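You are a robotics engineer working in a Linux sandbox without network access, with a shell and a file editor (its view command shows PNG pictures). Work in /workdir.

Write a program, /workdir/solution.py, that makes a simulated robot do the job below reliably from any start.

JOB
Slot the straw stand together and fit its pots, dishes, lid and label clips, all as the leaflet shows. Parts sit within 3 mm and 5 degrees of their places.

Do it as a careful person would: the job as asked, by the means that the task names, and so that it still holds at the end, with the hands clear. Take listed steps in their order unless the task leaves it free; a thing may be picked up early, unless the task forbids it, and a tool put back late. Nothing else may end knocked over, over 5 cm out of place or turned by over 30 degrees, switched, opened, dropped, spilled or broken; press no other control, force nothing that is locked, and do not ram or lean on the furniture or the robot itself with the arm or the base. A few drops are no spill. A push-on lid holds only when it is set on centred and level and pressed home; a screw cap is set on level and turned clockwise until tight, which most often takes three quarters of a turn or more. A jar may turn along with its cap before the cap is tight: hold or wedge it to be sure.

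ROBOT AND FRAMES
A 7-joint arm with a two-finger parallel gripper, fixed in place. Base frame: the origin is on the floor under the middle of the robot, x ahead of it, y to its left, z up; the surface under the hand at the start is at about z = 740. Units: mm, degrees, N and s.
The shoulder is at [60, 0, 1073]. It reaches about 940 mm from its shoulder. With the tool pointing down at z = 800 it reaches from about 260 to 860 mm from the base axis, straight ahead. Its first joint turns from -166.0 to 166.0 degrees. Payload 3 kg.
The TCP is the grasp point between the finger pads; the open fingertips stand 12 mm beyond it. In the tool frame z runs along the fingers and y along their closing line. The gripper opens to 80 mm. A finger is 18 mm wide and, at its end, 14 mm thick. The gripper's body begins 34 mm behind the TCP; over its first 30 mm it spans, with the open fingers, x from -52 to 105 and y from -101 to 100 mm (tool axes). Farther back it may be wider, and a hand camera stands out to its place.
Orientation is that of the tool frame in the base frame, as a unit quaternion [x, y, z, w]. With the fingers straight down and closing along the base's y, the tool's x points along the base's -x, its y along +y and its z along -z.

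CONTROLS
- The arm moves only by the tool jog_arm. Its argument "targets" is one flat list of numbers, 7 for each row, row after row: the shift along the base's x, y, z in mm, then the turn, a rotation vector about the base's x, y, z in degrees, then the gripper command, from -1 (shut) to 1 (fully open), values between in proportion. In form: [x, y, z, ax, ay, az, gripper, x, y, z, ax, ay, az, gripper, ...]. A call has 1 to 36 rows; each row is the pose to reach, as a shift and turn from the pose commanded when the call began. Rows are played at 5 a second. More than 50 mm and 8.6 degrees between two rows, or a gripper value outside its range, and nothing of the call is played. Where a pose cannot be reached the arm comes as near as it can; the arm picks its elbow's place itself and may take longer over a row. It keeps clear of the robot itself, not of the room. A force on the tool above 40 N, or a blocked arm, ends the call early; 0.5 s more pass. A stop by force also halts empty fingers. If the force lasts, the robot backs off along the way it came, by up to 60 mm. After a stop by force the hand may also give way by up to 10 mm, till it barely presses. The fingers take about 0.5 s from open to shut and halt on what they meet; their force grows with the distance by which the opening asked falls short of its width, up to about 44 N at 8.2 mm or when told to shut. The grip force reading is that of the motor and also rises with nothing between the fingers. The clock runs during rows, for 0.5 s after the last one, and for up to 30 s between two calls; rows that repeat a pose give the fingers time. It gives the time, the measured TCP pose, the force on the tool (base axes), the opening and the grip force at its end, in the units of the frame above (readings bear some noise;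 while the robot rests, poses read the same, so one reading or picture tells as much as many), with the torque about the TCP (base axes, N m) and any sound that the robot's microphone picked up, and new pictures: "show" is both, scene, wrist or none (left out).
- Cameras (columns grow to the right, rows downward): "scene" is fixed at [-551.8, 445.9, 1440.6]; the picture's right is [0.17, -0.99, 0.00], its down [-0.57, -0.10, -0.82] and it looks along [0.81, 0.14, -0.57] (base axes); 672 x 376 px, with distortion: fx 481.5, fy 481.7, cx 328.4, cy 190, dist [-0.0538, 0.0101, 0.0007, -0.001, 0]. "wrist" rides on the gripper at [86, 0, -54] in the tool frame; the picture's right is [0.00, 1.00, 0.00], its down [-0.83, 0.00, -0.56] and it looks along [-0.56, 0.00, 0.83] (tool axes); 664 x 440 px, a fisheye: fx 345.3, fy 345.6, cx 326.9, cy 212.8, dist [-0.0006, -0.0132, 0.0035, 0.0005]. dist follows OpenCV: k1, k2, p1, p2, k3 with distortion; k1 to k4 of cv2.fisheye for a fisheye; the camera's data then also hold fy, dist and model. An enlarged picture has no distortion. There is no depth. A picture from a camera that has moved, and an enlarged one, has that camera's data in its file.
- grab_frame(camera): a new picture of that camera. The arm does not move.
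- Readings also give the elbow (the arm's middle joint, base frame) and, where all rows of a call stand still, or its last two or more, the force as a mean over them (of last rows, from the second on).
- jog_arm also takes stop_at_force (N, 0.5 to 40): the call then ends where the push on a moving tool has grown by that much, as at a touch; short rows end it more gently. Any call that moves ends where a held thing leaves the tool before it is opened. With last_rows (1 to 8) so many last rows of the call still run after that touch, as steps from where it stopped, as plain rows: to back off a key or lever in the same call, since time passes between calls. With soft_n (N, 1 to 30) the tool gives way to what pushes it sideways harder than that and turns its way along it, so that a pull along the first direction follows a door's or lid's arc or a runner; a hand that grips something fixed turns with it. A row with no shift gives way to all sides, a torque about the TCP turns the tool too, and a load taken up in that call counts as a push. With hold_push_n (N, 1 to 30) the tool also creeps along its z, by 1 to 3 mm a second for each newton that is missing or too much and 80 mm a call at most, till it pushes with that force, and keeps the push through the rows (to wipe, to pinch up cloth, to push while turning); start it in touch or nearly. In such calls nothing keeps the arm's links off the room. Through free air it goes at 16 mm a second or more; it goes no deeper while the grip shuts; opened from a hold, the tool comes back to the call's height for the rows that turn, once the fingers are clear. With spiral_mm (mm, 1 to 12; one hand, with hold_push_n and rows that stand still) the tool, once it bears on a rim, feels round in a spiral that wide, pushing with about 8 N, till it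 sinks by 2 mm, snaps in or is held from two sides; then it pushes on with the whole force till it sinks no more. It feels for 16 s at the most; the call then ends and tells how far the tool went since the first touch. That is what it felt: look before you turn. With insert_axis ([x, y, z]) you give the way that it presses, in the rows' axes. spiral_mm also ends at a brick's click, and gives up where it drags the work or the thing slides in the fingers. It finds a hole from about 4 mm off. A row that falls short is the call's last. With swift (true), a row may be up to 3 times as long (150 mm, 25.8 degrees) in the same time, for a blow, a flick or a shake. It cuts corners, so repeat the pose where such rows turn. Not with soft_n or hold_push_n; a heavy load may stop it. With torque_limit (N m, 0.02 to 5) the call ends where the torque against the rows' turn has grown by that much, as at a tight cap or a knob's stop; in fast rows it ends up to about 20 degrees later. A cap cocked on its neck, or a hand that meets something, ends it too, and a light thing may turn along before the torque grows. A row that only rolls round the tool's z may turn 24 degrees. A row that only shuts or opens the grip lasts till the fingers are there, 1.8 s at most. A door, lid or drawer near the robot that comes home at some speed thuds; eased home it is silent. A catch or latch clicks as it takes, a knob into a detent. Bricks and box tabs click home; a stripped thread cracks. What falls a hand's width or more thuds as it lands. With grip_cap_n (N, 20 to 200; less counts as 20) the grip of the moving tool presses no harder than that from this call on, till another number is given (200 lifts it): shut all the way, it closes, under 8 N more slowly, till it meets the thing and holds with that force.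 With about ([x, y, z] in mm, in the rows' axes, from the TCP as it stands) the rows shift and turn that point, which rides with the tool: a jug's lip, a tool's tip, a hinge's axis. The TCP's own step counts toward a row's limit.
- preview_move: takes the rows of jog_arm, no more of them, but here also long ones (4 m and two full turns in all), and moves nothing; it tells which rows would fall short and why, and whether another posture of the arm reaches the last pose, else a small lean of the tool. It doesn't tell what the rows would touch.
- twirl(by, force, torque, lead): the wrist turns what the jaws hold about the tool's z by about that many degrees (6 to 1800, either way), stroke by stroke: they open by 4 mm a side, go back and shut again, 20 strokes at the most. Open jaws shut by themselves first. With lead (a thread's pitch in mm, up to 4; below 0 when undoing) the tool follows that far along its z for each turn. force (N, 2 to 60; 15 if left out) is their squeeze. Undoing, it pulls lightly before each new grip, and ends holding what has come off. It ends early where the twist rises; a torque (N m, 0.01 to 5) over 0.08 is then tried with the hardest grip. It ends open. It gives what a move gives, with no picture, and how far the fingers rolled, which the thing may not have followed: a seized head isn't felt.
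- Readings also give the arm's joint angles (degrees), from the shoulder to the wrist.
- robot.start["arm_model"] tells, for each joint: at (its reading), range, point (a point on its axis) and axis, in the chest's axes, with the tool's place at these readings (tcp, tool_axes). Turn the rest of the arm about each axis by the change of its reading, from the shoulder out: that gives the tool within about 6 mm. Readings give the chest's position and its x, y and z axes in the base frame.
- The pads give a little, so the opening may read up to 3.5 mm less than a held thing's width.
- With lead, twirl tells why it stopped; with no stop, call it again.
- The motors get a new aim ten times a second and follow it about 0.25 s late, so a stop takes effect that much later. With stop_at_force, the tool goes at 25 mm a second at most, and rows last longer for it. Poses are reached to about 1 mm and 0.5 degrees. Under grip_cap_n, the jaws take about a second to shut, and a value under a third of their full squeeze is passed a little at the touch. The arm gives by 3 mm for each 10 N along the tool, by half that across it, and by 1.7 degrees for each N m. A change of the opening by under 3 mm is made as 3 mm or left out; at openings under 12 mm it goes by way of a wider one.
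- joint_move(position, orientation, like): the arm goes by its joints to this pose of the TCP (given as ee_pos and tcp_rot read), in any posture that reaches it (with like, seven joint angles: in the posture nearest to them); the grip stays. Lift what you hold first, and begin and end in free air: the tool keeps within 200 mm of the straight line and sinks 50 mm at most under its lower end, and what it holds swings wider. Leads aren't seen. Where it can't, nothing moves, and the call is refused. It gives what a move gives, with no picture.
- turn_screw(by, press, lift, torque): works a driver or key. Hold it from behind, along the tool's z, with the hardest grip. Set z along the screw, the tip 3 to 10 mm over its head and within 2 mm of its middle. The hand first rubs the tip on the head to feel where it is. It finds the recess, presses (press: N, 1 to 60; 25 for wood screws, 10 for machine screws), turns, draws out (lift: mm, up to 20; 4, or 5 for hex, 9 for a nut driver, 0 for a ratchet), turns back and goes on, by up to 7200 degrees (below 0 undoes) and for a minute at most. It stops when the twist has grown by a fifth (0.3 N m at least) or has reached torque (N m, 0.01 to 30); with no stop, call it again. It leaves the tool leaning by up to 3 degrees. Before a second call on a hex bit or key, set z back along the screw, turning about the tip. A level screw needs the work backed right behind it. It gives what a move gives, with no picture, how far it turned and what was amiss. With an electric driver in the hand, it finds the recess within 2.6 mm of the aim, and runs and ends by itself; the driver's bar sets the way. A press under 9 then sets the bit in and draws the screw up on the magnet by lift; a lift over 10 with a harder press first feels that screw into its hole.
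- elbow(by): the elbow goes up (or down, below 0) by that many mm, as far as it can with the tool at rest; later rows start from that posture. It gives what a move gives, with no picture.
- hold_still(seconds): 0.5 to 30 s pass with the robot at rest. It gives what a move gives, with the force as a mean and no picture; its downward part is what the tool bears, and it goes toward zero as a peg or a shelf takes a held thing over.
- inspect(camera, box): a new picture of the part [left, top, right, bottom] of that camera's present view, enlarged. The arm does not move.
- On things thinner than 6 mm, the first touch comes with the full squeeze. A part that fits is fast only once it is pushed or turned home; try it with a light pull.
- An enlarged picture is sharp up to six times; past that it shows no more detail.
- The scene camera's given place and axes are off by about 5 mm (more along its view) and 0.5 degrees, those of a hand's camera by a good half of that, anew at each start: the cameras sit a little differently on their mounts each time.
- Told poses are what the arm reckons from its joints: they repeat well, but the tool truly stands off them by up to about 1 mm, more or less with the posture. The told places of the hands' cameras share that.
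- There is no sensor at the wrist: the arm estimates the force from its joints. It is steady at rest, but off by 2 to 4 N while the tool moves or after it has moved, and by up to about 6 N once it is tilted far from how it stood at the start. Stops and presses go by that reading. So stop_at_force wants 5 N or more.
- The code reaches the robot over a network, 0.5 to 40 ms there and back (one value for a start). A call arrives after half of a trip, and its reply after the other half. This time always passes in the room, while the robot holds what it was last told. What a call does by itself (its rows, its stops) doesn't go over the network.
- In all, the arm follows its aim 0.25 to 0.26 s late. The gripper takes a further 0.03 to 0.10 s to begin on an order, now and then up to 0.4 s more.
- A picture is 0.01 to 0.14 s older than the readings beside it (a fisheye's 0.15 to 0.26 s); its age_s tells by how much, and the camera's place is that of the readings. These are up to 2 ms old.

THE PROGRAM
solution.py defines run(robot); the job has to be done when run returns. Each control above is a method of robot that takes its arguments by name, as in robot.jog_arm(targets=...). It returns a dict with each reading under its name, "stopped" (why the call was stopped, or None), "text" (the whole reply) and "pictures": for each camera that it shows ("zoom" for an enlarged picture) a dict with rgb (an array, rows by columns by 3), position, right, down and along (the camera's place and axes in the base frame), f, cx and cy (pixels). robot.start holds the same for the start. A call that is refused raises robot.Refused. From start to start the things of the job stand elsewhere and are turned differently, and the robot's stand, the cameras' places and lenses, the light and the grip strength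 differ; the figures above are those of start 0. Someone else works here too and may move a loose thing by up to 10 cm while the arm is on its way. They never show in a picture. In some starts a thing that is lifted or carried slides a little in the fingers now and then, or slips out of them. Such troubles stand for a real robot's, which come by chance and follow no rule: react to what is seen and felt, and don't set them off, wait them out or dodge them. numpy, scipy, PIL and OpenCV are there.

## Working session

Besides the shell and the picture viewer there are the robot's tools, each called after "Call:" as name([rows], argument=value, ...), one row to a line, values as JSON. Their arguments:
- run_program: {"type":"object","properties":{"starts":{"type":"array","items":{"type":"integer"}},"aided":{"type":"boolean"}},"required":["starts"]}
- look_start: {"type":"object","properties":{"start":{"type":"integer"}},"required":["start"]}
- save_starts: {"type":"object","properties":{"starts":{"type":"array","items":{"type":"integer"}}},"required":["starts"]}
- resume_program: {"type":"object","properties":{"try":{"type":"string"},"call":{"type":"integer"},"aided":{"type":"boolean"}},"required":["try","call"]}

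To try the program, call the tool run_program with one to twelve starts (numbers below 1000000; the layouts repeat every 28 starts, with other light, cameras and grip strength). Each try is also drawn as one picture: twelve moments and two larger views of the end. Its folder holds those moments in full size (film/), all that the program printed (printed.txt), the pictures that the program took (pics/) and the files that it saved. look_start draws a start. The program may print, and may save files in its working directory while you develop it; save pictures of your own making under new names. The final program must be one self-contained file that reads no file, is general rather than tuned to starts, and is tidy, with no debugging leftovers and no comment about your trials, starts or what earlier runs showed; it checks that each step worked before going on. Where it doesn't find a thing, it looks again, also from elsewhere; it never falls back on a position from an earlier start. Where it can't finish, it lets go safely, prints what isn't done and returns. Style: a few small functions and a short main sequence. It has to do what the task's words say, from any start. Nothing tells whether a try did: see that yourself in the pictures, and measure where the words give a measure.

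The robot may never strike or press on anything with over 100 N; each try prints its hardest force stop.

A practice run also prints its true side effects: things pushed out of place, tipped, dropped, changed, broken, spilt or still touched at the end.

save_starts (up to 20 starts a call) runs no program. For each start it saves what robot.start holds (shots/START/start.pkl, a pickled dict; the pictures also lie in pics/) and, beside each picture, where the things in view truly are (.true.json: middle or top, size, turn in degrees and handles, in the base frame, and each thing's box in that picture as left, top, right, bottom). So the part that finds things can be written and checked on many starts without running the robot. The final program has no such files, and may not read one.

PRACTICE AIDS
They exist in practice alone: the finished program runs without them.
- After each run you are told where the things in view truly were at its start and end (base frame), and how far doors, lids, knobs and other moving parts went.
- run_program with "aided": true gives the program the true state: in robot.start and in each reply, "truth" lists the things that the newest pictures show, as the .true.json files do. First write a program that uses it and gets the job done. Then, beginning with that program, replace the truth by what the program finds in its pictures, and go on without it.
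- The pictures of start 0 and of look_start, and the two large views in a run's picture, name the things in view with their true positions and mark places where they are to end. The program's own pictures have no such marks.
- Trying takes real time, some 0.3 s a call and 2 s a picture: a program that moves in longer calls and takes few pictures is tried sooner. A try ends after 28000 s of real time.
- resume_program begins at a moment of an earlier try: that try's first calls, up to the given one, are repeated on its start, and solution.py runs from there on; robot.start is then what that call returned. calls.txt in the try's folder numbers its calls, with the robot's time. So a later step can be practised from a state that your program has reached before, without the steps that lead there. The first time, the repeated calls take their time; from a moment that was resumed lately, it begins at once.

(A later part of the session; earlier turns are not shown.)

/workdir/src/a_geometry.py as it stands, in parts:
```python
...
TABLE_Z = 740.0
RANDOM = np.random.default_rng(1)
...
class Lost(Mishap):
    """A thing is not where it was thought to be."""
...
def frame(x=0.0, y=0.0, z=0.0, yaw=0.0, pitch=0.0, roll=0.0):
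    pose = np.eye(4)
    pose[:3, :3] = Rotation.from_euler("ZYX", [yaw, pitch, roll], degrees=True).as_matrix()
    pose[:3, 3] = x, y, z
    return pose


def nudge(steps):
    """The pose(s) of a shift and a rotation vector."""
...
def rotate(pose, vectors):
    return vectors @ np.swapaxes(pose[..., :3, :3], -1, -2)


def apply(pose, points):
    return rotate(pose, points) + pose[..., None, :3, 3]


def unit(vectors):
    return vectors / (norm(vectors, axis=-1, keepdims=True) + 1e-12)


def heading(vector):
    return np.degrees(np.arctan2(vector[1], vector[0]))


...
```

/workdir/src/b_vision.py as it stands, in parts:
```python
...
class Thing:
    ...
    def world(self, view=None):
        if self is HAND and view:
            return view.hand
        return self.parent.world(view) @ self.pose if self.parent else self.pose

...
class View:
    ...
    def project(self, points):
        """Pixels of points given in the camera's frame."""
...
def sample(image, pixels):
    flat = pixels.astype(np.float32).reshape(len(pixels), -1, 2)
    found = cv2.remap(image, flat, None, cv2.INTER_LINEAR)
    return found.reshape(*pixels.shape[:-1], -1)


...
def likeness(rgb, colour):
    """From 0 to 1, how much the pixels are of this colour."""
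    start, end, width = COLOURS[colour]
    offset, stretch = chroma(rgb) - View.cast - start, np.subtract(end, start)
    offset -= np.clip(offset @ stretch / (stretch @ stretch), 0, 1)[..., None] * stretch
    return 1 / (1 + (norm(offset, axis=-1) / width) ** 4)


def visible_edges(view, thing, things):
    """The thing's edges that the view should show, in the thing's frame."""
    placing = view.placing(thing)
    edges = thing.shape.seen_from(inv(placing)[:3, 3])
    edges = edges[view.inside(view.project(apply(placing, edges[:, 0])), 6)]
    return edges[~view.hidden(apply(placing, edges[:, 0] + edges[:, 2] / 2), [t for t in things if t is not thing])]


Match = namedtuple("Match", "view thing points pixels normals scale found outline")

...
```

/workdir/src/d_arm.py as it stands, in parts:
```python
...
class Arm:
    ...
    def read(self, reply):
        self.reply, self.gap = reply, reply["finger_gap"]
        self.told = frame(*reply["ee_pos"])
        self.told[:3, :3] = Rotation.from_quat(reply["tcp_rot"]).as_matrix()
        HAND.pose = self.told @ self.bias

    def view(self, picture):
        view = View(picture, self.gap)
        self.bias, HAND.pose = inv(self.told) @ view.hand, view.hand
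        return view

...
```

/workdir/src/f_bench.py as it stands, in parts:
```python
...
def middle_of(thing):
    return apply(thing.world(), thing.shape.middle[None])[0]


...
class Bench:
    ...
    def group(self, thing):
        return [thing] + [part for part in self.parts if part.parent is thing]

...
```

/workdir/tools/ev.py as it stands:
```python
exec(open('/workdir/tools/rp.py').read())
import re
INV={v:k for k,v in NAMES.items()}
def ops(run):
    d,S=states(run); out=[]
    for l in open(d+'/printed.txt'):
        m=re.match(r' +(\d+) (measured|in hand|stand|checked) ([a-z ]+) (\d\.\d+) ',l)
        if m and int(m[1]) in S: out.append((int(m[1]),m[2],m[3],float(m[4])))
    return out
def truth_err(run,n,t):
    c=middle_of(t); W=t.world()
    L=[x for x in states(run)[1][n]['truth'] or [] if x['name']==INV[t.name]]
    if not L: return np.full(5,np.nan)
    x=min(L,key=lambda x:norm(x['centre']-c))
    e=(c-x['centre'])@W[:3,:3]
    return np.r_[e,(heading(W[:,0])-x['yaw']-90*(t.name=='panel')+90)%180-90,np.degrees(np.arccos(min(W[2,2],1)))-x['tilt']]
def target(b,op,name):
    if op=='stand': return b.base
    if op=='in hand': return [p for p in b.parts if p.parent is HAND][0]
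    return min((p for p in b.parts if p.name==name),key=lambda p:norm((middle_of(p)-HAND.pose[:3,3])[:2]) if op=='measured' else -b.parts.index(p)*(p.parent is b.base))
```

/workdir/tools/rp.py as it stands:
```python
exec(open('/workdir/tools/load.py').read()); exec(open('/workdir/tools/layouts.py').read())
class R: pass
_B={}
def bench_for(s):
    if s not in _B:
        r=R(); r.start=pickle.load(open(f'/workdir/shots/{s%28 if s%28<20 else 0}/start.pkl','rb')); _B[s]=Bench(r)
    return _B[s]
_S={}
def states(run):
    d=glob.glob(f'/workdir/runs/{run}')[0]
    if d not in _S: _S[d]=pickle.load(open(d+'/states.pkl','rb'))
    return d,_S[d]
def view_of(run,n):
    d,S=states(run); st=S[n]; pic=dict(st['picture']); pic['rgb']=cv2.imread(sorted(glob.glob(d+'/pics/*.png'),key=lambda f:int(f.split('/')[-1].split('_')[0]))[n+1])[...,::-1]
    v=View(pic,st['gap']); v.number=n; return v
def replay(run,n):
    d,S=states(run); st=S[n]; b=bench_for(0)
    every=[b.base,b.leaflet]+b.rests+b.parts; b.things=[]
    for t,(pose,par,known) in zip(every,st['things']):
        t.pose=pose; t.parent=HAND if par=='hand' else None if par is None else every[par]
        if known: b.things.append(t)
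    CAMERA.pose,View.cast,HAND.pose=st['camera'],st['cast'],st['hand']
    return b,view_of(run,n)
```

```bash
cd /workdir && python3 - <<'E'
p='src/b_vision.py'; s=open(p).read()
a=s.index('Match = namedtuple')
s=s[:a]+'''class Trace:
    """The picture's edges, up to span pixels to either side of each point of a thing's edges."""

    def __init__(self, view, thing, edges, span):
        self.view, self.thing, self.points = view, thing, edges[:, 0]
        placing = view.placing(thing)
        seen, along, out = apply(placing, edges[:, 0]), rotate(placing, edges[:, 1]), rotate(placing, edges[:, 2])
        self.outline, self.pixels = out.any(1), view.project(seen)
        tangents = unit(view.project(seen + along) - self.pixels)
        across = view.project(seen + np.where(self.outline[:, None], out, unit(np.cross(seen, along)))) - self.pixels
        scale = (across * tangents[:, ::-1] * (1, -1)).sum(1, keepdims=True)
        self.normals, self.scale = tangents[:, ::-1] * (1, -1) * np.sign(scale), abs(scale[:, 0])
        steps = np.arange(-span - 3, span + 4)
        lines = self.pixels[:, None] + steps[:, None] * self.normals[:, None]
        profile = np.mean([sample(view.rgb, lines + k * tangents[:, None]) for k in (-2, 0, 2)], 0)
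        slope = norm(np.gradient(profile, axis=1), axis=2) / (profile.mean(2) + 25)
        left, here, right = slope[:, 2:-4], slope[:, 3:-3], slope[:, 4:-2]
        alike = likeness(profile, thing.colour)
        inner, outer = np.maximum(alike[:, :-6], alike[:, 1:-5]), alike[:, 6:]
        colour = np.where(self.outline[:, None], 0.15 + 0.85 * inner * (1 - 0.4 * outer), 0.15 + 0.35 * inner)
        self.strength = (here >= left) * (here > right) * (here > 0.012) * here / (here + 0.03) * colour
        self.offsets = steps[3:-3] + 0.5 * (left - right) / np.minimum(left - 2 * here + right, -1e-9)

    def shifts(self):
        """How many pixels each point has moved across its edge since the trace was taken."""
        pixels = self.view.project(apply(self.view.placing(self.thing), self.points))
        return ((pixels - self.pixels) * self.normals).sum(1)


def survey_edges(shown, views, things, span, place, size):
    """Traces the edges of the shown things, and finds how they move with each of the size steps of place."""
    edges = [(view, thing, visible_edges(view, thing, things)) for view in views for thing in shown]
    traces = [Trace(*edge, span) for edge in edges if len(edge[2])]
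    if not traces:
        raise Lost(shown[0], f"the {shown[0].name} is out of sight")
    slopes = []
    for step in 0.01 * np.eye(size + 1, size):
        place(step)
        slopes.append(np.concatenate([trace.shifts() for trace in traces]) / 0.01)
    return [np.transpose(slopes[:-1])] + [np.concatenate([getattr(trace, name) for trace in traces])
                                          for name in ("scale", "outline", "strength", "offsets")]


def fit(shown, freedom, views, things, reaches=(2, 1, 0.5, 0.4)):
    """Adjusts poses until the edges of the shown things lie on the nearest ones in the views.

    freedom maps a thing to (pivot, spread): it may shift and turn about the pivot, a frame of
    its own, by about spread. Returns the share of the expected outline that was seen."""
    starts, steps = {thing: thing.pose for thing in freedom}, np.zeros(6 * len(freedom))

    def place(change):
        for (thing, (pivot, spread)), step in zip(freedom.items(), (steps + change).reshape(-1, 6)):
            thing.pose = starts[thing] @ pivot @ nudge(step * spread) @ inv(pivot)

    for reach in reaches:
        slopes, scale, outline, strength, offsets = survey_edges(shown, views, things, int(6 + 8 * reach), place, len(steps))
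        merit = strength * np.exp(-0.5 * (offsets / np.maximum(reach * scale, 1.5)[:, None]) ** 2)
        found, target = merit.max(1) > 0.04, offsets[np.arange(len(merit)), merit.argmax(1)]
        noise, change = np.hypot(0.15 * scale, 0.4), np.zeros_like(steps)
        for _ in range(6):
            miss = (slopes @ change - target) / np.maximum(0.6 * reach * scale, 1.5 * noise)
            weighted = slopes.T * found * (0.4 + 0.6 * outline) / (3 * noise * (1 + miss ** 2)) ** 2
            change = np.linalg.solve(weighted @ slopes + np.eye(len(steps)), weighted @ target - steps)
        place(change)
        steps += change
    return float((found * outline * (abs(slopes @ change - target) < 3 * noise)).sum() / max(outline.sum(), 20))


def leap(shown, thing, pivot, spread, views, things):
    """Tries many poses of a thing within spread; takes one, and says so, if clearly more edges bear it out."""
    start, span = thing.pose, 60

    def place(step):
        thing.pose = start @ pivot @ nudge(step * spread) @ inv(pivot)

    slopes, scale, _, strength, _ = survey_edges(shown, views, things, span, place, 6)
    some = slice(None, None, len(scale) // 500 + 1)
    slopes, scale, strength = slopes[some], scale[some], strength[some]
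    trials = RANDOM.normal(size=(3000, 6)) * RANDOM.uniform(0.2, 1.3, (3000, 1))
    for width, count in ((1.2, 40), (0.8, 20), (0.5, 10), (0.35, 5), (0.35, 1)):
        sigma, support = np.maximum(width * scale, 1.2)[:, None], np.zeros_like(strength)
        for k in range(-12, 13):
            support = np.maximum(support, np.roll(strength, k, 1) * np.exp(-0.5 * (k / sigma) ** 2))
        support[:, [0, -1]] = 0
        index = np.clip(np.rint(trials @ slopes.T) + span, 0, 2 * span).astype(int)
        merit = support[np.arange(len(scale)), index].sum(1) - 0.3 * norm(trials, axis=1)
        best = trials[np.argsort(-merit)[:count]]
        scatter = inv((slopes / sigma).T @ (slopes / sigma) * 12 / len(scale) + 10 * np.eye(6))
        trials = np.vstack([best, np.repeat(best, 800 // count, 0) + RANDOM.multivariate_normal(np.zeros(6), scatter, 800)])
    gain = merit.max() - support[:, span].sum()
    LEAPS.append((round(gain, 1), round(support[:, span].sum()), (best[0] * spread).round(1)))  #DBG
    if gain > 1.5 + 0.01 * merit.max():
        place(best[0])
    return thing.pose is not start and not np.allclose(thing.pose, start)


def refit(shown, thing, freedom, view, things):
    """Fits a thing near its pose (by spread), and farther off (by roam) where the picture asks for that."""
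    pivot, spread, roam = freedom
    for _ in range(3):
        share = fit(shown, {thing: (pivot, spread)}, [view], things)
        if not leap(shown, thing, pivot, roam, [view], things):
            break
    return share


LEAPS = []  #DBG
'''
open(p,'w').write(s)
E
cat > tools/dbg.py <<'E'


def draw(view, shown, things, up=1):
    im = np.clip(view.rgb * (235 / np.percentile(view.rgb, 99.5)), 0, 255).astype(np.uint8)[..., ::-1].copy()
    if up != 1: im = cv2.resize(im, None, fx=up, fy=up, interpolation=cv2.INTER_CUBIC)
    for t in shown:
        E = visible_edges(view, t, things)
        if not len(E): continue
        m = Trace(view, t, E, 8)
        ok = ((m.strength > 0.05) * (abs(m.offsets) < 3 * np.hypot(0.15 * m.scale, 0.4)[:, None])).any(1)
        for q, o, l in zip(m.pixels, ok, m.outline):
            cv2.circle(im, tuple(int(round(16 * ((v + .5) * up - .5))) for v in q), 22 if l else 12, (255, 0, 0) if o else (0, 0, 255), -1, cv2.LINE_AA, 4)
    return im
E
cat > tools/e5.py <<'E'
exec(open('tools/ev.py').read())
FR={'stand':lambda t:(np.eye(4),(2,2,.3,.05,.05,2),(5,5,.1,.01,.01,2)),
    'in hand':lambda t:(inv(t.pose),(1,.4,1,.5,1,.5),(5,.7,5,.5,6,.5)),
    'measured':lambda t:(inv(t.world())@frame(*middle_of(t)),(2,2,.3,.1,.1,2),(5,5,.1,.01,.01,5)),
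    'checked':lambda t:(np.eye(4),(1.5,1.5,2,1.5,1.5,1),(2,2,8,2,3,1))}
which=sys.argv[1].split(','); pert=float(sys.argv[2]); rng=np.random.default_rng(0); N=bad=0; t0=time.time()
for run in sys.argv[3:]:
    O=ops(run); checked={n:name for n,op,name,_ in O if op=='checked'}
    for n,op,name,sh in O:
        if op not in which: continue
        b,v=replay(run,n); t=target(b,op,name); shown=[t]
        if op in('stand','checked'):
            w=target(b,'checked',checked[n]) if n in checked else None
            b.base.pose=frame(*b.base.pose[:2,3],TABLE_Z,heading(b.base.pose[:,0]))
            grp=[x for x in b.group(b.base) if x is not w]
            if op=='stand': shown=grp
            else: refit(grp,b.base,FR['stand'](b.base),v,b.things)
        fr=FR[op](t); e0=truth_err(run,n,t)
        if pert:
            refit(shown,t,fr,v,b.things); ref=t.pose; t.pose=t.pose@fr[0]@nudge(rng.uniform(-1,1,6)*fr[2]*pert)@inv(fr[0]); e0=truth_err(run,n,t)
        LEAPS.clear(); s=refit(shown,t,fr,v,b.things); e=truth_err(run,n,t); N+=1
        if abs(e[:3]).max()>1.9 or abs(e[3:]).max()>1.6 or s<.65:
            bad+=1; print(run[4:],n,op,t.name,'%.2f'%s,e0.round(1),'->',e.round(1),[l[:2] for l in np.array(LEAPS,object).tolist()])
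print(N,'fits',bad,'bad','%.2f s each'%((time.time()-t0)/N))
E
cat > tools/e5.sh <<'E'
#!/bin/bash
cd /workdir; export OMP_NUM_THREADS=1; w=$1; p=$2; shift 2; R=("$@"); h=$(( (${#R[@]}+1)/2 ))
python3 tools/e5.py "$w" $p "${R[@]:0:$h}" > /tmp/a.txt 2>&1 & python3 tools/e5.py "$w" $p "${R[@]:$h}" > /tmp/b.txt 2>&1; wait; cat /tmp/a.txt /tmp/b.txt | sed 's/np.float[0-9]*//g; s/  */ /g' | cut -c1-170
E
chmod +x tools/e5.sh; tools/e5.sh "stand,in hand" 0 013_start{1,7,3,9,10,15}
```

```text
start1 63 in hand dish 0.89 [-0.6 0.5 -0.7 0.3 0.3] -> [-1.5 -2.4 -0.6 0. 0.5] [[(2.8), 45], [(8.0), 44], [(5.1), 49]]
start7 65 in hand dish 0.85 [-0.6 1.2 0.1 0.3 0. ] -> [-1.1 2.2 -0.3 0.5 0. ] [[(2.6), 55], [(0.7), 57]]
start7 66 in hand dish 0.92 [-0.7 1.4 0.6 0.9 -0.3] -> [-2.4 4.2 -0.1 0.7 -0.3] [[(6.1), 50], [(0.4), 56]]
start7 72 in hand dish 0.92 [-0.4 1.2 -0.7 0.6 0.8] -> [ 0.2 3.2 -1.3 0.7 1.6] [[(4.6), 51], [(0.6), 54]]
start7 78 in hand lid 0.91 [ 0.9 -1.2 0.8 0.8 0. ] -> [ 0.7 -0.1 1.5 1. 9.9] [[(4.3), 53], [(2.4), 54], [(2.0), 56]]
start3 15 in hand panel 0.98 [-1.4 1.4 0.2 -0. 0.2] -> [-2.3 1.3 -0. -0.1 0.3] [[(1.6), 74]]
start3 15 stand base 0.99 [-2. -1.6 0. 0. 0. ] -> [-2.5 -1.9 -0.1 0. 0. ] [[(0.8), 186]]
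start3 18 in hand panel 0.95 [ 0.3 0.6 -1.4 -0. -4. ] -> [-2.5 0.6 -0.3 0. 0.4] [[(7.3), 49], [(-0.2), 61]]
start3 19 in hand panel 0.98 [-1.4 0.7 -0.1 0.1 -3.8] -> [-2.2 0.5 -0.2 0.1 0.1] [[(3.4), 52], [(0.9), 60]]
start3 20 in hand panel 0.97 [-0.5 0.6 -1. 0. -4.1] -> [-2.4 0.2 -0.9 0.4 0.8] [[(8.7), 47], [(-0.0), 62]]
start3 21 in hand panel 0.97 [-1.2 0.7 -0.4 0.1 -4.1] -> [-3. 0.5 -0.4 0.1 0.6] [[(8.5), 48], [(0.3), 63]]
start3 25 in hand panel 1.00 [ 3.1 1.9 -3.4 0.5 3. ] -> [-0.3 2. -0.6 0.6 0.1] [[(4.1), 47], [(0.1), 56]]
start3 28 in hand panel 1.00 [ 3.4 2. -2. 0.1 4. ] -> [-0.1 2.1 -0.6 0.1 -0.9] [[(2.5), 51], [(0.6), 58]]
start3 29 in hand panel 1.00 [ 3.3 2.3 -1.6 0.3 4.7] -> [ 1. 2.4 -2.2 0.4 0.9] [[(2.8), 50], [(0.2), 58]]
start3 37 in hand panel 1.00 [ 2.6 1.6 -2.8 0. 4.7] -> [ 0.2 1.6 -2.1 0. 0.5] [[(3.7), 48], [(0.0), 59]]
start3 40 in hand panel 1.00 [ 4.5 0.9 0.3 -0.2 -0.1] -> [ 1.5 2.2 -0.9 0.3 -0.5] [[(15.3), 35], [(1.2), 57]]
start3 42 in hand panel 1.00 [ 2.6 2.2 -2.1 -0.2 4.9] -> [ 0.1 2.2 -1.5 -0.2 0. ] [[(3.1), 50], [(-0.0), 58]]
start3 44 in hand panel 1.00 [ 2.6 2. -2.2 0.1 4.8] -> [-0.1 1.9 -0.9 0. 0. ] [[(3.8), 49], [(-0.1), 58]]
188 fits 18 bad 0.16 s each
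start9 58 in hand dish 0.87 [-0.2 1.2 -0.3 -1.8 0. ] -> [-0.2 1.2 -0. -1.7 0. ] [[(1.2), 50]]
start9 78 in hand yellow clip 0.98 [ 0.3 0.5 -0.4 0.2 0.2] -> [-0.9 1. 1.9 -0.3 1.1] [[(3.6), 40], [(-0.0), 46]]
start15 19 in hand panel 0.96 [ 0.6 0.9 -1.1 0.4 -3.8] -> [-0.2 0.9 -2.4 0.3 -0.9] [[(4.2), 81], [(0.7), 87]]
start15 20 in hand panel 0.94 [ 0.1 1. -0.5 -0.6 -4.2] -> [ 0.1 1. -4.1 -0.6 -2.6] [[(7.3), 71], [(0.4), 78]]
start15 29 in hand panel 0.99 [ 1.7 0. -1.5 -0.4 -4.8] -> [-1.9 0.2 -0.6 -0. -0.3] [[(17.7), 92], [(0.0), 116]]
start15 81 in hand dish 0.88 [-0.3 -1.6 1.9 -0. -4.7] -> [-0.2 -1.8 1.9 -0.1 -4.7] [[(1.3), 58]]
start15 83 in hand dish 0.87 [ 0.6 -1.5 2.1 -0.1 -5.5] -> [ 0.6 -1.6 2.1 -0.1 -5.5] [[(0.3), 58]]
start15 94 in hand lid 0.87 [-0.2 1.4 0. 0. 0. ] -> [-0.3 0.3 -0.2 -0.5 4. ] [[(2.7), 49], [(1.6), 48]]
241 fits 8 bad 0.23 s each
```

```bash
cd /workdir; ls; ls src tools runs 2>/dev/null; wc -l src/*.py; cat src/a_geometry.py
```

```text
__pycache__
pics
runs
shots
solution.py
src
start0
tools
runs:
002_start0
003_start0
004_start0
005_start0
006_start0
007_start0
007_start1
007_start14
007_start16
007_start18
007_start2
007_start7
007_start9
008_start0
009_start7
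010_start3
011_start3
012_start1
012_start3
012_start7
012_start9
013_start1
013_start10
013_start15
013_start3
013_start7
013_start9

src:
a_geometry.py
b_vision.py
c_search.py
d_arm.py
e_plan.py
f_bench.py
g_work.py

tools:
dbg.py
dev.py
devlib.py
e1.py
e2.py
e3.py
e4.py
e5.py
e5.sh
ev.py
layouts.py
lg.sh
load.py
mk.sh
mkdev.sh
mont.py
rect.py
rp.py
t1.py
t10.py
t11.py
t2.py
t3.py
t4.py
t5.py
t6.py
t7.py
t8.py
t9.py
tr.py
x1.py
x2.py
x3.py
  209 src/a_geometry.py
  210 src/b_vision.py
   87 src/c_search.py
  134 src/d_arm.py
  111 src/e_plan.py
  208 src/f_bench.py
  201 src/g_work.py
 1160 total
"""Builds the straw stand as its leaflet shows. Units: mm and degrees; poses are 4x4 matrices."""
from collections import namedtuple
from functools import lru_cache
from itertools import product

import cv2
import numpy as np
from numpy.linalg import inv, norm
from scipy.spatial import ConvexHull
from scipy.spatial.distance import cdist
from scipy.spatial.transform import Rotation

TABLE_Z = 740.0
RANDOM = np.random.default_rng(1)


class Mishap(Exception):
    """A step did not go as it should."""


class Lost(Mishap):
    """A thing is not where it was thought to be."""

    def __init__(self, thing, message):
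        super().__init__(message)
        self.thing = thing


# ---------------------------------------------------------------- poses and shapes

def frame(x=0.0, y=0.0, z=0.0, yaw=0.0, pitch=0.0, roll=0.0):
    pose = np.eye(4)
    pose[:3, :3] = Rotation.from_euler("ZYX", [yaw, pitch, roll], degrees=True).as_matrix()
    pose[:3, 3] = x, y, z
    return pose


def nudge(steps):
    """The pose(s) of a shift and a rotation vector."""
    rows = np.array(steps, float).reshape(-1, 6)
    poses = np.tile(np.eye(4), (len(rows), 1, 1))
    poses[:, :3, :3] = Rotation.from_rotvec(rows[:, 3:], degrees=True).as_matrix()
    poses[:, :3, 3] = rows[:, :3]
    return poses.reshape(np.shape(steps)[:-1] + (4, 4))


def difference(start, end):
    """The shift and the rotation vector that lead from one pose to another."""
    turn = Rotation.from_matrix(end[:3, :3] @ start[:3, :3].T).as_rotvec(degrees=True)
    return np.r_[end[:3, 3] - start[:3, 3], turn]


def rotate(pose, vectors):
    return vectors @ np.swapaxes(pose[..., :3, :3], -1, -2)


def apply(pose, points):
    return rotate(pose, points) + pose[..., None, :3, 3]


def unit(vectors):
    return vectors / (norm(vectors, axis=-1, keepdims=True) + 1e-12)


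def heading(vector):
    return np.degrees(np.arctan2(vector[1], vector[0]))


def box(xs, ys, zs):
    return np.array(list(product(xs, ys, zs)), float)


def slab(outline, half):
    """An outline in x and z, given a thickness in y."""
    return np.array([(x, y, z) for x, z in outline for y in (-half, half)], float)


class Shape:
    """A union of convex solids, with points along its edges; bevel is their radius outside sharp."""

    def __init__(self, solids, bevel=0.0, sharp=(0, 0), spacing=3.0):
        self.solids, self.corners = solids, np.vstack(solids)
        self.middle = (self.corners.min(0) + self.corners.max(0)) / 2
        self.radius = norm(self.corners - self.middle, axis=1).max()
        hulls = [ConvexHull(solid) for solid in solids]
        faces = [np.unique(hull.equations.round(6), axis=0) for hull in hulls]
        self.planes = np.array([np.resize(f, (max(map(len, faces)), 4)) for f in faces])
        edges = [row for hull in hulls for row in edge_points(hull, spacing)]
        edges += [row for row in edge_points(ConvexHull(self.corners), spacing) if row[2] @ row[3] > 0.85]
        edges = np.array(edges)
        bare = np.all([self.distance(edges[:, 0] + 0.1 * edges[:, k]) > 0.04 for k in (2, 3)], 0)
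        self.edges = edges[bare & (self.distance(edges[:, 0]) < 0.1)]
        self.bevel = bevel * (abs(self.edges[:, 0, :2]) >= sharp).any(1, keepdims=True)

    def seen_from(self, eye):
        """The edge points in sight, their directions, and the way out of the outline (0 at a crease)."""
        point, along, first, second = np.swapaxes(self.edges, 0, 1)
        ray, outward = unit(point - eye), unit(first + second)
        facing = np.array([(first * ray).sum(1), (second * ray).sum(1)]) < 0
        bend = (first * second).sum(1, keepdims=True)
        outline = facing[0] != facing[1]
        keep = (outline | (facing.all(0) & (bend[:, 0] < 0.85))) & (abs((along * ray).sum(1)) < 0.97)
        keep[keep] = ~self.hides(eye, (point + 0.3 * outward)[keep])
        grazing = unit(np.cross(along, ray))
        grazing *= np.sign((grazing * outward).sum(1, keepdims=True)) * outline[:, None]
        rounding = np.where(outline[:, None], grazing, outward) - (first + second) / (1 + bend)
        return np.stack([point + self.bevel * rounding, along, grazing], 1)[keep]

    def distance(self, points):
        """About how far the points are outside the shape."""
        return (self.planes[..., :3] @ points.T + self.planes[..., 3:]).max(1).min(0)

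    def hides(self, eye, points):
        """Which points lie behind the shape as seen from the eye."""
        hidden = norm(np.cross(unit(points - eye), self.middle - eye), axis=1) < self.radius
        rays = points[hidden] - eye
        slope = self.planes[..., :3] @ rays.T + 1e-9
        crossing = -(self.planes[..., :3] @ eye + self.planes[..., 3])[..., None] / slope
        enter = np.where(slope < 0, crossing, 0).max(1)
        leave = np.where(slope > 0, crossing, 1).min(1)
        hidden[hidden] = (enter < np.minimum(leave, 1 - 1 / norm(rays, axis=1))).any(0)
        return hidden


def edge_points(hull, spacing):
    """Yields point, direction and both face normals along the edges of a convex solid."""
    for face, (corners, neighbours) in enumerate(zip(hull.simplices, hull.neighbors)):
        for k, other in enumerate(neighbours):
            first, second = hull.equations[[face, other], :3]
            start, end = hull.points[np.delete(corners, k)]
            if other > face and first @ second < 0.995:
                count = int(norm(end - start) / spacing + 0.3)
                for share in (np.arange(count) + 0.5) / max(count, 1):
                    yield start + share * (end - start), unit(end - start), first, second


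@lru_cache(maxsize=None)
def merged(*shapes_and_poses):
    """One shape made of several, each given with its pose as a tuple."""
    return Shape([apply(np.reshape(pose, (4, 4)), solid) for shape, pose in shapes_and_poses for solid in shape.solids])


def base_shape():
    lands = [[(-108, 8), (-108, 18), (-89.7, 18), (-88.3, 16), (-88.3, 8)],
             [(-79.7, 8), (-79.7, 16), (-78.3, 18), (-5.7, 18), (-4.3, 16), (-4.3, 8)]]
    solids = [slab(land, 67.4) * (side, 1, 1) for land in lands for side in (1, -1)]
    solids += [box((-108, 108), (67.4 * side, 78 * side), (8, 18)) for side in (1, -1)]
    return Shape(solids + [box((-108, 108), (-78, 78), (0, 8))], 1.3, sharp=(100, 72))


def panel_shape():
    teeth = [[(-67, 28), (-67, 44.2), (-65.2, 46), (-60.1, 46), (-58.3, 44.2), (-58.3, 28)],
             [(-49.7, 28), (-49.7, 44.2), (-47.9, 46), (-14.1, 76), (-12.3, 74.2), (-12.3, 28)],
             [(-3.7, 43), (-3.7, 74.2), (-1.9, 76), (47.9, 100), (49.7, 98.2), (49.7, 43)],
             [(58.3, 55), (58.3, 98.2), (60.1, 100), (65.2, 100), (67, 98.2), (67, 55)]]
    steps = [box((x, 67), (-4, 4), zs) for x, zs in ((-67, (0, 28)), (-12.3, (28, 43)), (49.7, (43, 55)))]
    return Shape([slab(tooth, 4) for tooth in teeth] + steps)


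def board_shape(height, slot):
    teeth = [slab([(a, slot), (a, 1.8), (a + 1.8, 0), (b - 1.8, 0), (b, 1.8), (b, slot)], 4)
             for a, b in ((-102, -88.3), (-79.7, -4.3), (4.3, 79.7), (88.3, 102))]
    return Shape(teeth + [box((-102, 102), (-4, 4), (slot, height))])


def tub_shape(width, height, radius, wall, taper, bevel):
    """An open, slightly tapered box with round corners."""
    def ring(inset, z):
        return np.array([((37 - radius) * sx + (radius - inset) * np.cos(angle),
                          (width / 2 - radius) * sy + (radius - inset) * np.sin(angle), z)
                         for k, (sx, sy) in enumerate(((1, 1), (-1, 1), (-1, -1), (1, -1)))
                         for angle in np.radians(90 * k + np.arange(0, 91, 30))])
    rings = np.array([ring(0, height), ring(wall, height), ring(taper, 0), ring(taper + wall, 0)])
    walls = [rings[:, [k - 1, k]].reshape(-1, 3) for k in range(16)]
    return Shape(walls + [np.vstack([ring(taper + 1, z) for z in (0, 3)])], bevel)


def lid_shape():
    circle = [(np.cos(angle), np.sin(angle)) for angle in np.radians(np.arange(0, 360, 30))]
    knob = np.array([(r * c, r * s, z) for r, z in ((6, 11), (8.7, 20), (8.7, 29)) for c, s in circle])
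    return Shape([box((-33, 33), (-14, 14), (0, 6)), box((-37, 37), (-18, 18), (6, 11)), knob], 0.8)


def clip_shape():
    legs = [box((-31, 31), (4.2 * side, 7.3 * side), (0, 12)) for side in (1, -1)]
    return Shape(legs + [box((-31, 31), (-7.3, 7.3), (12, 34))], 0.4)


def rest_shape():
    bars = [box((33.5 * side, 49.5 * side), ys, (8, 22)) for side in (1, -1)
            for ys in ((-73, -56.5), (-47.5, -4.5), (4.5, 47.5), (56.5, 73))]
    return Shape(bars + [box((-65, 65), (-75, 75), (0, 8))], 0.8)


def leaflet_shape():
    return Shape([slab([(-66, 0), (-64, 0), (66, 265), (68, 265)], 210)], spacing=6.0)


@lru_cache(maxsize=None)
def hand_shape(gap, with_camera=False):
    """The gripper in the tool's frame."""
    finger = [box((-9, 9), (0, 14.5), (-6, 12)),
              np.vstack([box((-9, 9), (7, 15.5), [-6]), box((-10.5, 10.5), (17, 26), [-22])]),
              box((-10.5, 10.5), (11, 26), (-22, -34))]
    body = [box((-21, 21), (-101, 101), (-34, -115)), box((-45, 45), (-45, 45), (-90, -260)),
            box((-52, -29), (-22, 22), (-45, -82))]
    camera = [box((72, 106), (-15, 15), (-48, -85)), box((20, 90), (-6, 6), (-68, -100))]
    fingers = [(solid + (0, gap / 2, 0)) * (1, side, 1) for solid in finger for side in (1, -1)]
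    return Shape(fingers + body + camera * with_camera, spacing=4.0)
```

```bash
cd /workdir; cat src/b_vision.py src/c_search.py
```

```text
# ---------------------------------------------------------------- pictures and model fitting

LENS = frame(86.2, 0, -54.1) @ frame(pitch=-34.2) @ frame(yaw=90)  # the wrist camera in the tool's frame
COLOURS = {  # a stretch of (log red/green, log green/blue), counted from the table's, and its width
    "wood": ((0.10, 0.18), (0.23, 0.43), 0.06), "brown": ((0.20, 0.17), (0.45, 0.55), 0.06),
    "yellow": ((0.18, 0.60), (0.45, 2.60), 0.14), "green": ((-0.25, 0.15), (-1.60, 1.10), 0.16),
    "white": ((0.00, 0.02), (0.04, 0.08), 0.06), "black": ((0.00, -0.06), (0.03, 0.02), 0.08)}


class Thing:
    """A shape with a pose, which is relative to its parent: another thing, or the room."""

    def __init__(self, name, shape=None, colour=None, pose=None, parent=None):
        self.name, self.shape, self.colour, self.pose, self.parent = name, shape, colour, pose, parent

    def world(self, view=None):
        if self is HAND and view:
            return view.hand
        return self.parent.world(view) @ self.pose if self.parent else self.pose

    def attach(self, parent):
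        self.pose, self.parent = inv(parent.world()) @ self.world() if parent else self.world(), parent

    def rides_on(self, other):
        return self is other or bool(self.parent and self.parent.rides_on(other))


HAND = Thing("hand", pose=np.eye(4))
CAMERA = Thing("camera", pose=LENS, parent=HAND)


class View:
    """A picture of the wrist camera, with the hand's pose and shape at that moment."""
    cast = np.zeros(2)

    def __init__(self, picture, gap):
        told = np.eye(4)
        told[:3] = np.array([picture[key] for key in ("right", "down", "along", "position")]).T
        self.hand, self.fingers = told @ inv(LENS), hand_shape(round(gap))
        self.focal = np.array([picture["f"], picture.get("fy", picture["f"])])
        self.centre = np.array([picture["cx"], picture["cy"]])
        self.fisheye = picture["dist"] if picture.get("model") == "fisheye" else None
        self.rgb = cv2.GaussianBlur(picture["rgb"].astype(np.float32), (0, 0), 0.8)

    def project(self, points):
        """Pixels of points given in the camera's frame."""
        if self.fisheye is None:
            return self.centre + self.focal * points[..., :2] / np.maximum(points[..., 2:], 1e-3)
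        side = np.hypot(points[..., :1], points[..., 1:2]) + 1e-9
        angle = np.arctan2(side, points[..., 2:])
        bent = angle * np.polyval([*self.fisheye[::-1], 1], angle ** 2)
        return self.centre + self.focal * points[..., :2] * bent / side

    def placing(self, thing):
        """The thing's pose in the camera's frame."""
        return inv(CAMERA.world(self)) @ thing.world(self)

    def inside(self, pixels, margin=3):
        height, width = self.rgb.shape[:2]
        return (pixels >= margin).all(-1) & (pixels < (width - margin, height - margin)).all(-1)

    def shows(self, placings, shape, margin=20):
        """Whether the middle of a shape, so placed, is in the part of the picture that the hand leaves free."""
        pixels = self.project(apply(placings, shape.middle[None]))[..., 0, :]
        return self.inside(pixels, margin) & (pixels[..., 1] < self.project(np.array([0, 0.4, 1]))[1] - margin)

    def hidden(self, points, things):
        """Which points, given in the camera's frame, lie behind the hand or one of the things."""
        hidden = np.zeros(len(points), bool)
        for shape, thing in [(self.fingers, HAND)] + [(t.shape, t) for t in things]:
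            back = inv(self.placing(thing))
            hidden |= shape.hides(back[:3, 3], apply(back, points))
        return hidden


def sample(image, pixels):
    flat = pixels.astype(np.float32).reshape(len(pixels), -1, 2)
    found = cv2.remap(image, flat, None, cv2.INTER_LINEAR)
    return found.reshape(*pixels.shape[:-1], -1)


def chroma(rgb):
    return -np.diff(np.log(rgb + 3))


def likeness(rgb, colour):
    """From 0 to 1, how much the pixels are of this colour."""
    start, end, width = COLOURS[colour]
    offset, stretch = chroma(rgb) - View.cast - start, np.subtract(end, start)
    offset -= np.clip(offset @ stretch / (stretch @ stretch), 0, 1)[..., None] * stretch
    return 1 / (1 + (norm(offset, axis=-1) / width) ** 4)


def visible_edges(view, thing, things):
    """The thing's edges that the view should show, in the thing's frame."""
    placing = view.placing(thing)
    edges = thing.shape.seen_from(inv(placing)[:3, 3])
    edges = edges[view.inside(view.project(apply(placing, edges[:, 0])), 6)]
    return edges[~view.hidden(apply(placing, edges[:, 0] + edges[:, 2] / 2), [t for t in things if t is not thing])]


class Trace:
    """The picture's edges, up to span pixels to either side of each point of a thing's edges."""

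    def __init__(self, view, thing, edges, span):
        self.view, self.thing, self.points = view, thing, edges[:, 0]
        placing = view.placing(thing)
        seen, along, out = apply(placing, edges[:, 0]), rotate(placing, edges[:, 1]), rotate(placing, edges[:, 2])
        self.outline, self.pixels = out.any(1), view.project(seen)
        tangents = unit(view.project(seen + along) - self.pixels)
        across = view.project(seen + np.where(self.outline[:, None], out, unit(np.cross(seen, along)))) - self.pixels
        scale = (across * tangents[:, ::-1] * (1, -1)).sum(1, keepdims=True)
        self.normals, self.scale = tangents[:, ::-1] * (1, -1) * np.sign(scale), abs(scale[:, 0])
        steps = np.arange(-span - 3, span + 4)
        lines = self.pixels[:, None] + steps[:, None] * self.normals[:, None]
        profile = np.mean([sample(view.rgb, lines + k * tangents[:, None]) for k in (-2, 0, 2)], 0)
        slope = norm(np.gradient(profile, axis=1), axis=2) / (profile.mean(2) + 25)
        left, here, right = slope[:, 2:-4], slope[:, 3:-3], slope[:, 4:-2]
        alike = likeness(profile, thing.colour)
        inner, outer = np.maximum(alike[:, :-6], alike[:, 1:-5]), alike[:, 6:]
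        colour = np.where(self.outline[:, None], 0.15 + 0.85 * inner * (1 - 0.4 * outer), 0.15 + 0.35 * inner)
        self.strength = (here >= left) * (here > right) * (here > 0.012) * here / (here + 0.03) * colour
        self.offsets = steps[3:-3] + 0.5 * (left - right) / np.minimum(left - 2 * here + right, -1e-9)

    def shifts(self):
        """How many pixels each point has moved across its edge since the trace was taken."""
        pixels = self.view.project(apply(self.view.placing(self.thing), self.points))
        return ((pixels - self.pixels) * self.normals).sum(1)


def survey_edges(shown, views, things, span, place, size):
    """Traces the edges of the shown things, and finds how they move with each of the size steps of place."""
    edges = [(view, thing, visible_edges(view, thing, things)) for view in views for thing in shown]
    traces = [Trace(*edge, span) for edge in edges if len(edge[2])]
    if not traces:
        raise Lost(shown[0], f"the {shown[0].name} is out of sight")
    slopes = []
    for step in 0.01 * np.eye(size + 1, size):
        place(step)
        slopes.append(np.concatenate([trace.shifts() for trace in traces]) / 0.01)
    return [np.transpose(slopes[:-1])] + [np.concatenate([getattr(trace, name) for trace in traces])
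                                          for name in ("scale", "outline", "strength", "offsets")]


def fit(shown, freedom, views, things, reaches=(2, 1, 0.5, 0.4)):
    """Adjusts poses until the edges of the shown things lie on the nearest ones in the views.

    freedom maps a thing to (pivot, spread): it may shift and turn about the pivot, a frame of
    its own, by about spread. Returns the share of the expected outline that was seen."""
    starts, steps = {thing: thing.pose for thing in freedom}, np.zeros(6 * len(freedom))

    def place(change):
        for (thing, (pivot, spread)), step in zip(freedom.items(), (steps + change).reshape(-1, 6)):
            thing.pose = starts[thing] @ pivot @ nudge(step * spread) @ inv(pivot)

    for reach in reaches:
        slopes, scale, outline, strength, offsets = survey_edges(shown, views, things, int(6 + 8 * reach), place, len(steps))
        merit = strength * np.exp(-0.5 * (offsets / np.maximum(reach * scale, 1.5)[:, None]) ** 2)
        found, target = merit.max(1) > 0.04, offsets[np.arange(len(merit)), merit.argmax(1)]
        noise, change = np.hypot(0.15 * scale, 0.4), np.zeros_like(steps)
        for _ in range(6):
            miss = (slopes @ change - target) / np.maximum(0.6 * reach * scale, 1.5 * noise)
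            weighted = slopes.T * found * (0.4 + 0.6 * outline) / (3 * noise * (1 + miss ** 2)) ** 2
            change = np.linalg.solve(weighted @ slopes + np.eye(len(steps)), weighted @ target - steps)
        place(change)
        steps += change
    return float((found * outline * (abs(slopes @ change - target) < 3 * noise)).sum() / max(outline.sum(), 20))


def leap(shown, thing, pivot, spread, views, things):
    """Tries many poses of a thing within spread; takes one, and says so, if clearly more edges bear it out."""
    start, span = thing.pose, 60

    def place(step):
        thing.pose = start @ pivot @ nudge(step * spread) @ inv(pivot)

    slopes, scale, _, strength, _ = survey_edges(shown, views, things, span, place, 6)
    some = slice(None, None, len(scale) // 500 + 1)
    slopes, scale, strength = slopes[some], scale[some], strength[some]
    trials = RANDOM.normal(size=(3000, 6)) * RANDOM.uniform(0.2, 1.3, (3000, 1))
    for width, count in ((1.2, 40), (0.8, 20), (0.5, 10), (0.35, 5), (0.35, 1)):
        sigma, support = np.maximum(width * scale, 1.2)[:, None], np.zeros_like(strength)
        for k in range(-12, 13):
            support = np.maximum(support, np.roll(strength, k, 1) * np.exp(-0.5 * (k / sigma) ** 2))
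        support[:, [0, -1]] = 0
        index = np.clip(np.rint(trials @ slopes.T) + span, 0, 2 * span).astype(int)
        merit = support[np.arange(len(scale)), index].sum(1) - 0.3 * norm(trials, axis=1)
        best = trials[np.argsort(-merit)[:count]]
        scatter = inv((slopes / sigma).T @ (slopes / sigma) * 12 / len(scale) + 10 * np.eye(6))
        trials = np.vstack([best, np.repeat(best, 800 // count, 0) + RANDOM.multivariate_normal(np.zeros(6), scatter, 800)])
    gain = merit.max() - support[:, span].sum()
    LEAPS.append((round(gain, 1), round(support[:, span].sum()), (best[0] * spread).round(1)))  #DBG
    if gain > 1.5 + 0.01 * merit.max():
        place(best[0])
    return thing.pose is not start and not np.allclose(thing.pose, start)


def refit(shown, thing, freedom, view, things):
    """Fits a thing near its pose (by spread), and farther off (by roam) where the picture asks for that."""
    pivot, spread, roam = freedom
    for _ in range(3):
        share = fit(shown, {thing: (pivot, spread)}, [view], things)
        if not leap(shown, thing, pivot, roam, [view], things):
            break
    return share


LEAPS = []  #DBG


# ---------------------------------------------------------------- searching for things

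@lru_cache(maxsize=None)
def sketch(shape, direction):
    """Eighty points of the outline as it is seen from about this direction."""
    edges = shape.seen_from(shape.middle + 350 * unit(np.array(direction) + 0.05))
    edges = edges[edges[:, 2].any(1)]
    return edges[np.linspace(0, len(edges) - 1, 80).astype(int)]


def evidence(view, colours, known, blur):
    """A map of the edges that border these colours (as doubled angles), without the known things."""
    slopes = [cv2.Sobel(np.log(view.rgb + 20), cv2.CV_32F, *order) / 8 for order in ((1, 0), (0, 1))]
    doubled = ((slopes[0] + 1j * slopes[1]) ** 2).sum(2)
    alike = np.max([likeness(view.rgb, colour) for colour in colours], 0).astype(np.float32)
    free = np.ones_like(alike)
    for thing in known:
        if view.shows(view.placing(thing), thing.shape, -60):
            hull = cv2.convexHull(view.project(apply(view.placing(thing), thing.shape.edges[:, 0])).astype(np.int32))
            cv2.fillConvexPoly(free, hull, 0)
    doubled *= cv2.dilate(alike, np.ones((5, 5))) * cv2.erode(free, np.ones((5, 5))) / (abs(doubled) + 0.03 ** 2)
    edges = cv2.GaussianBlur(np.dstack([doubled.real, doubled.imag, abs(doubled)]).astype(np.float32), (0, 0), blur)
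    return np.dstack([edges, cv2.GaussianBlur(alike * free, (0, 0), 1)])


def scores(shape, poses, maps):
    """How well the shape at each of the poses lies on the edges in the maps of the views."""
    total, count = np.zeros(len(poses)), np.zeros(len(poses))
    for view, image in maps.items():
        placings = inv(CAMERA.world(view)) @ poses
        chosen = np.flatnonzero(view.shows(placings, shape))
        count[chosen] += 1
        for some in np.array_split(chosen, len(chosen) // 2000 + 1) if len(chosen) else ():
            placing = placings[some]
            eyes = np.round(4 * unit(inv(placing)[:, :3, 3] - shape.middle))
            directions, index = np.unique(eyes, axis=0, return_inverse=True)
            point, along, out = np.moveaxis(np.array([sketch(shape, tuple(d)) for d in directions])[index.ravel()], 2, 0)
            pixels, ahead, within = (view.project(apply(placing, p)) for p in (point, point + along, point - 3 * out))
            x, y = np.moveaxis(unit(ahead - pixels), 2, 0)
            found = sample(image, pixels)
            edge = found[..., 0] * (y * y - x * x) - found[..., 1] * 2 * x * y
            total[some] += edge.mean(1) * (0.3 + sample(image, within)[..., 3].mean(1))
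    return total / (count + 0.3)


def climb(shape, poses, maps, pivot, spread):
    """Improves each of the poses by ever smaller random steps about the pivot."""
    for size in 0.75 ** np.arange(8):
        steps = RANDOM.normal(size=(len(poses), 40, 6)) * spread * size * (np.arange(40) > 0)[:, None]
        trials = poses[:, None] @ pivot @ nudge(steps) @ inv(pivot)
        merit = scores(shape, trials.reshape(-1, 4, 4), maps).reshape(len(poses), -1)
        poses = trials[np.arange(len(poses)), merit.argmax(1)]
    return poses[np.argsort(-merit.max(1))]


def distinct(shape, poses, count):
    """The first poses that put the shape at different places."""
    kept = []
    while len(poses) and len(kept) < count:
        kept.append(poses[0])
        shift = norm(apply(poses, shape.corners[::4]) - apply(poses[0], shape.corners[::4]), axis=2)
        poses = poses[shift.mean(1) > 12]
    return np.array(kept)


def candidates(shape, colours, restings, spots, yaws, views, known):
    """Likely poses, the best first, of a shape that rests in one of these ways at one of the spots."""
    rough, fine = ({view: evidence(view, colours, known, blur) for view in views} for blur in (3.0, 1.2))
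    places = nudge(np.c_[spots, np.full(len(spots), TABLE_Z), np.zeros((len(spots), 3))])
    hints = np.full((len(views), len(spots)), np.inf)
    for hint, (view, image) in zip(hints, rough.items()):
        placings = inv(CAMERA.world(view)) @ places @ restings[0]
        pixels = view.project(apply(placings, shape.middle[None]))
        busy = sample(cv2.blur(image[..., 2], (int(shape.radius),) * 2), pixels)[:, 0, 0]
        hint[view.shows(placings, shape)] = busy[view.shows(placings, shape)]
    places = places[np.argsort(-np.nan_to_num(hints.min(0), posinf=0))[:1200]]
    found = []
    for resting in restings:
        turns = np.array([frame(yaw=yaw) @ resting for yaw in np.arange(*yaws, np.clip(700 / shape.radius, 4, 14))])
        poses = (places[:, None] @ turns).reshape(-1, 4, 4)
        poses = distinct(shape, poses[np.argsort(-scores(shape, poses, rough))[:1500]], 16)
        found.append(climb(shape, poses, fine, inv(resting), (4, 4, 0, 0, 0, 250 / shape.radius)))
    poses = np.vstack(found)
    poses = distinct(shape, poses[np.argsort(-scores(shape, poses, fine))], 4)
    return poses, scores(shape, poses, fine)
```

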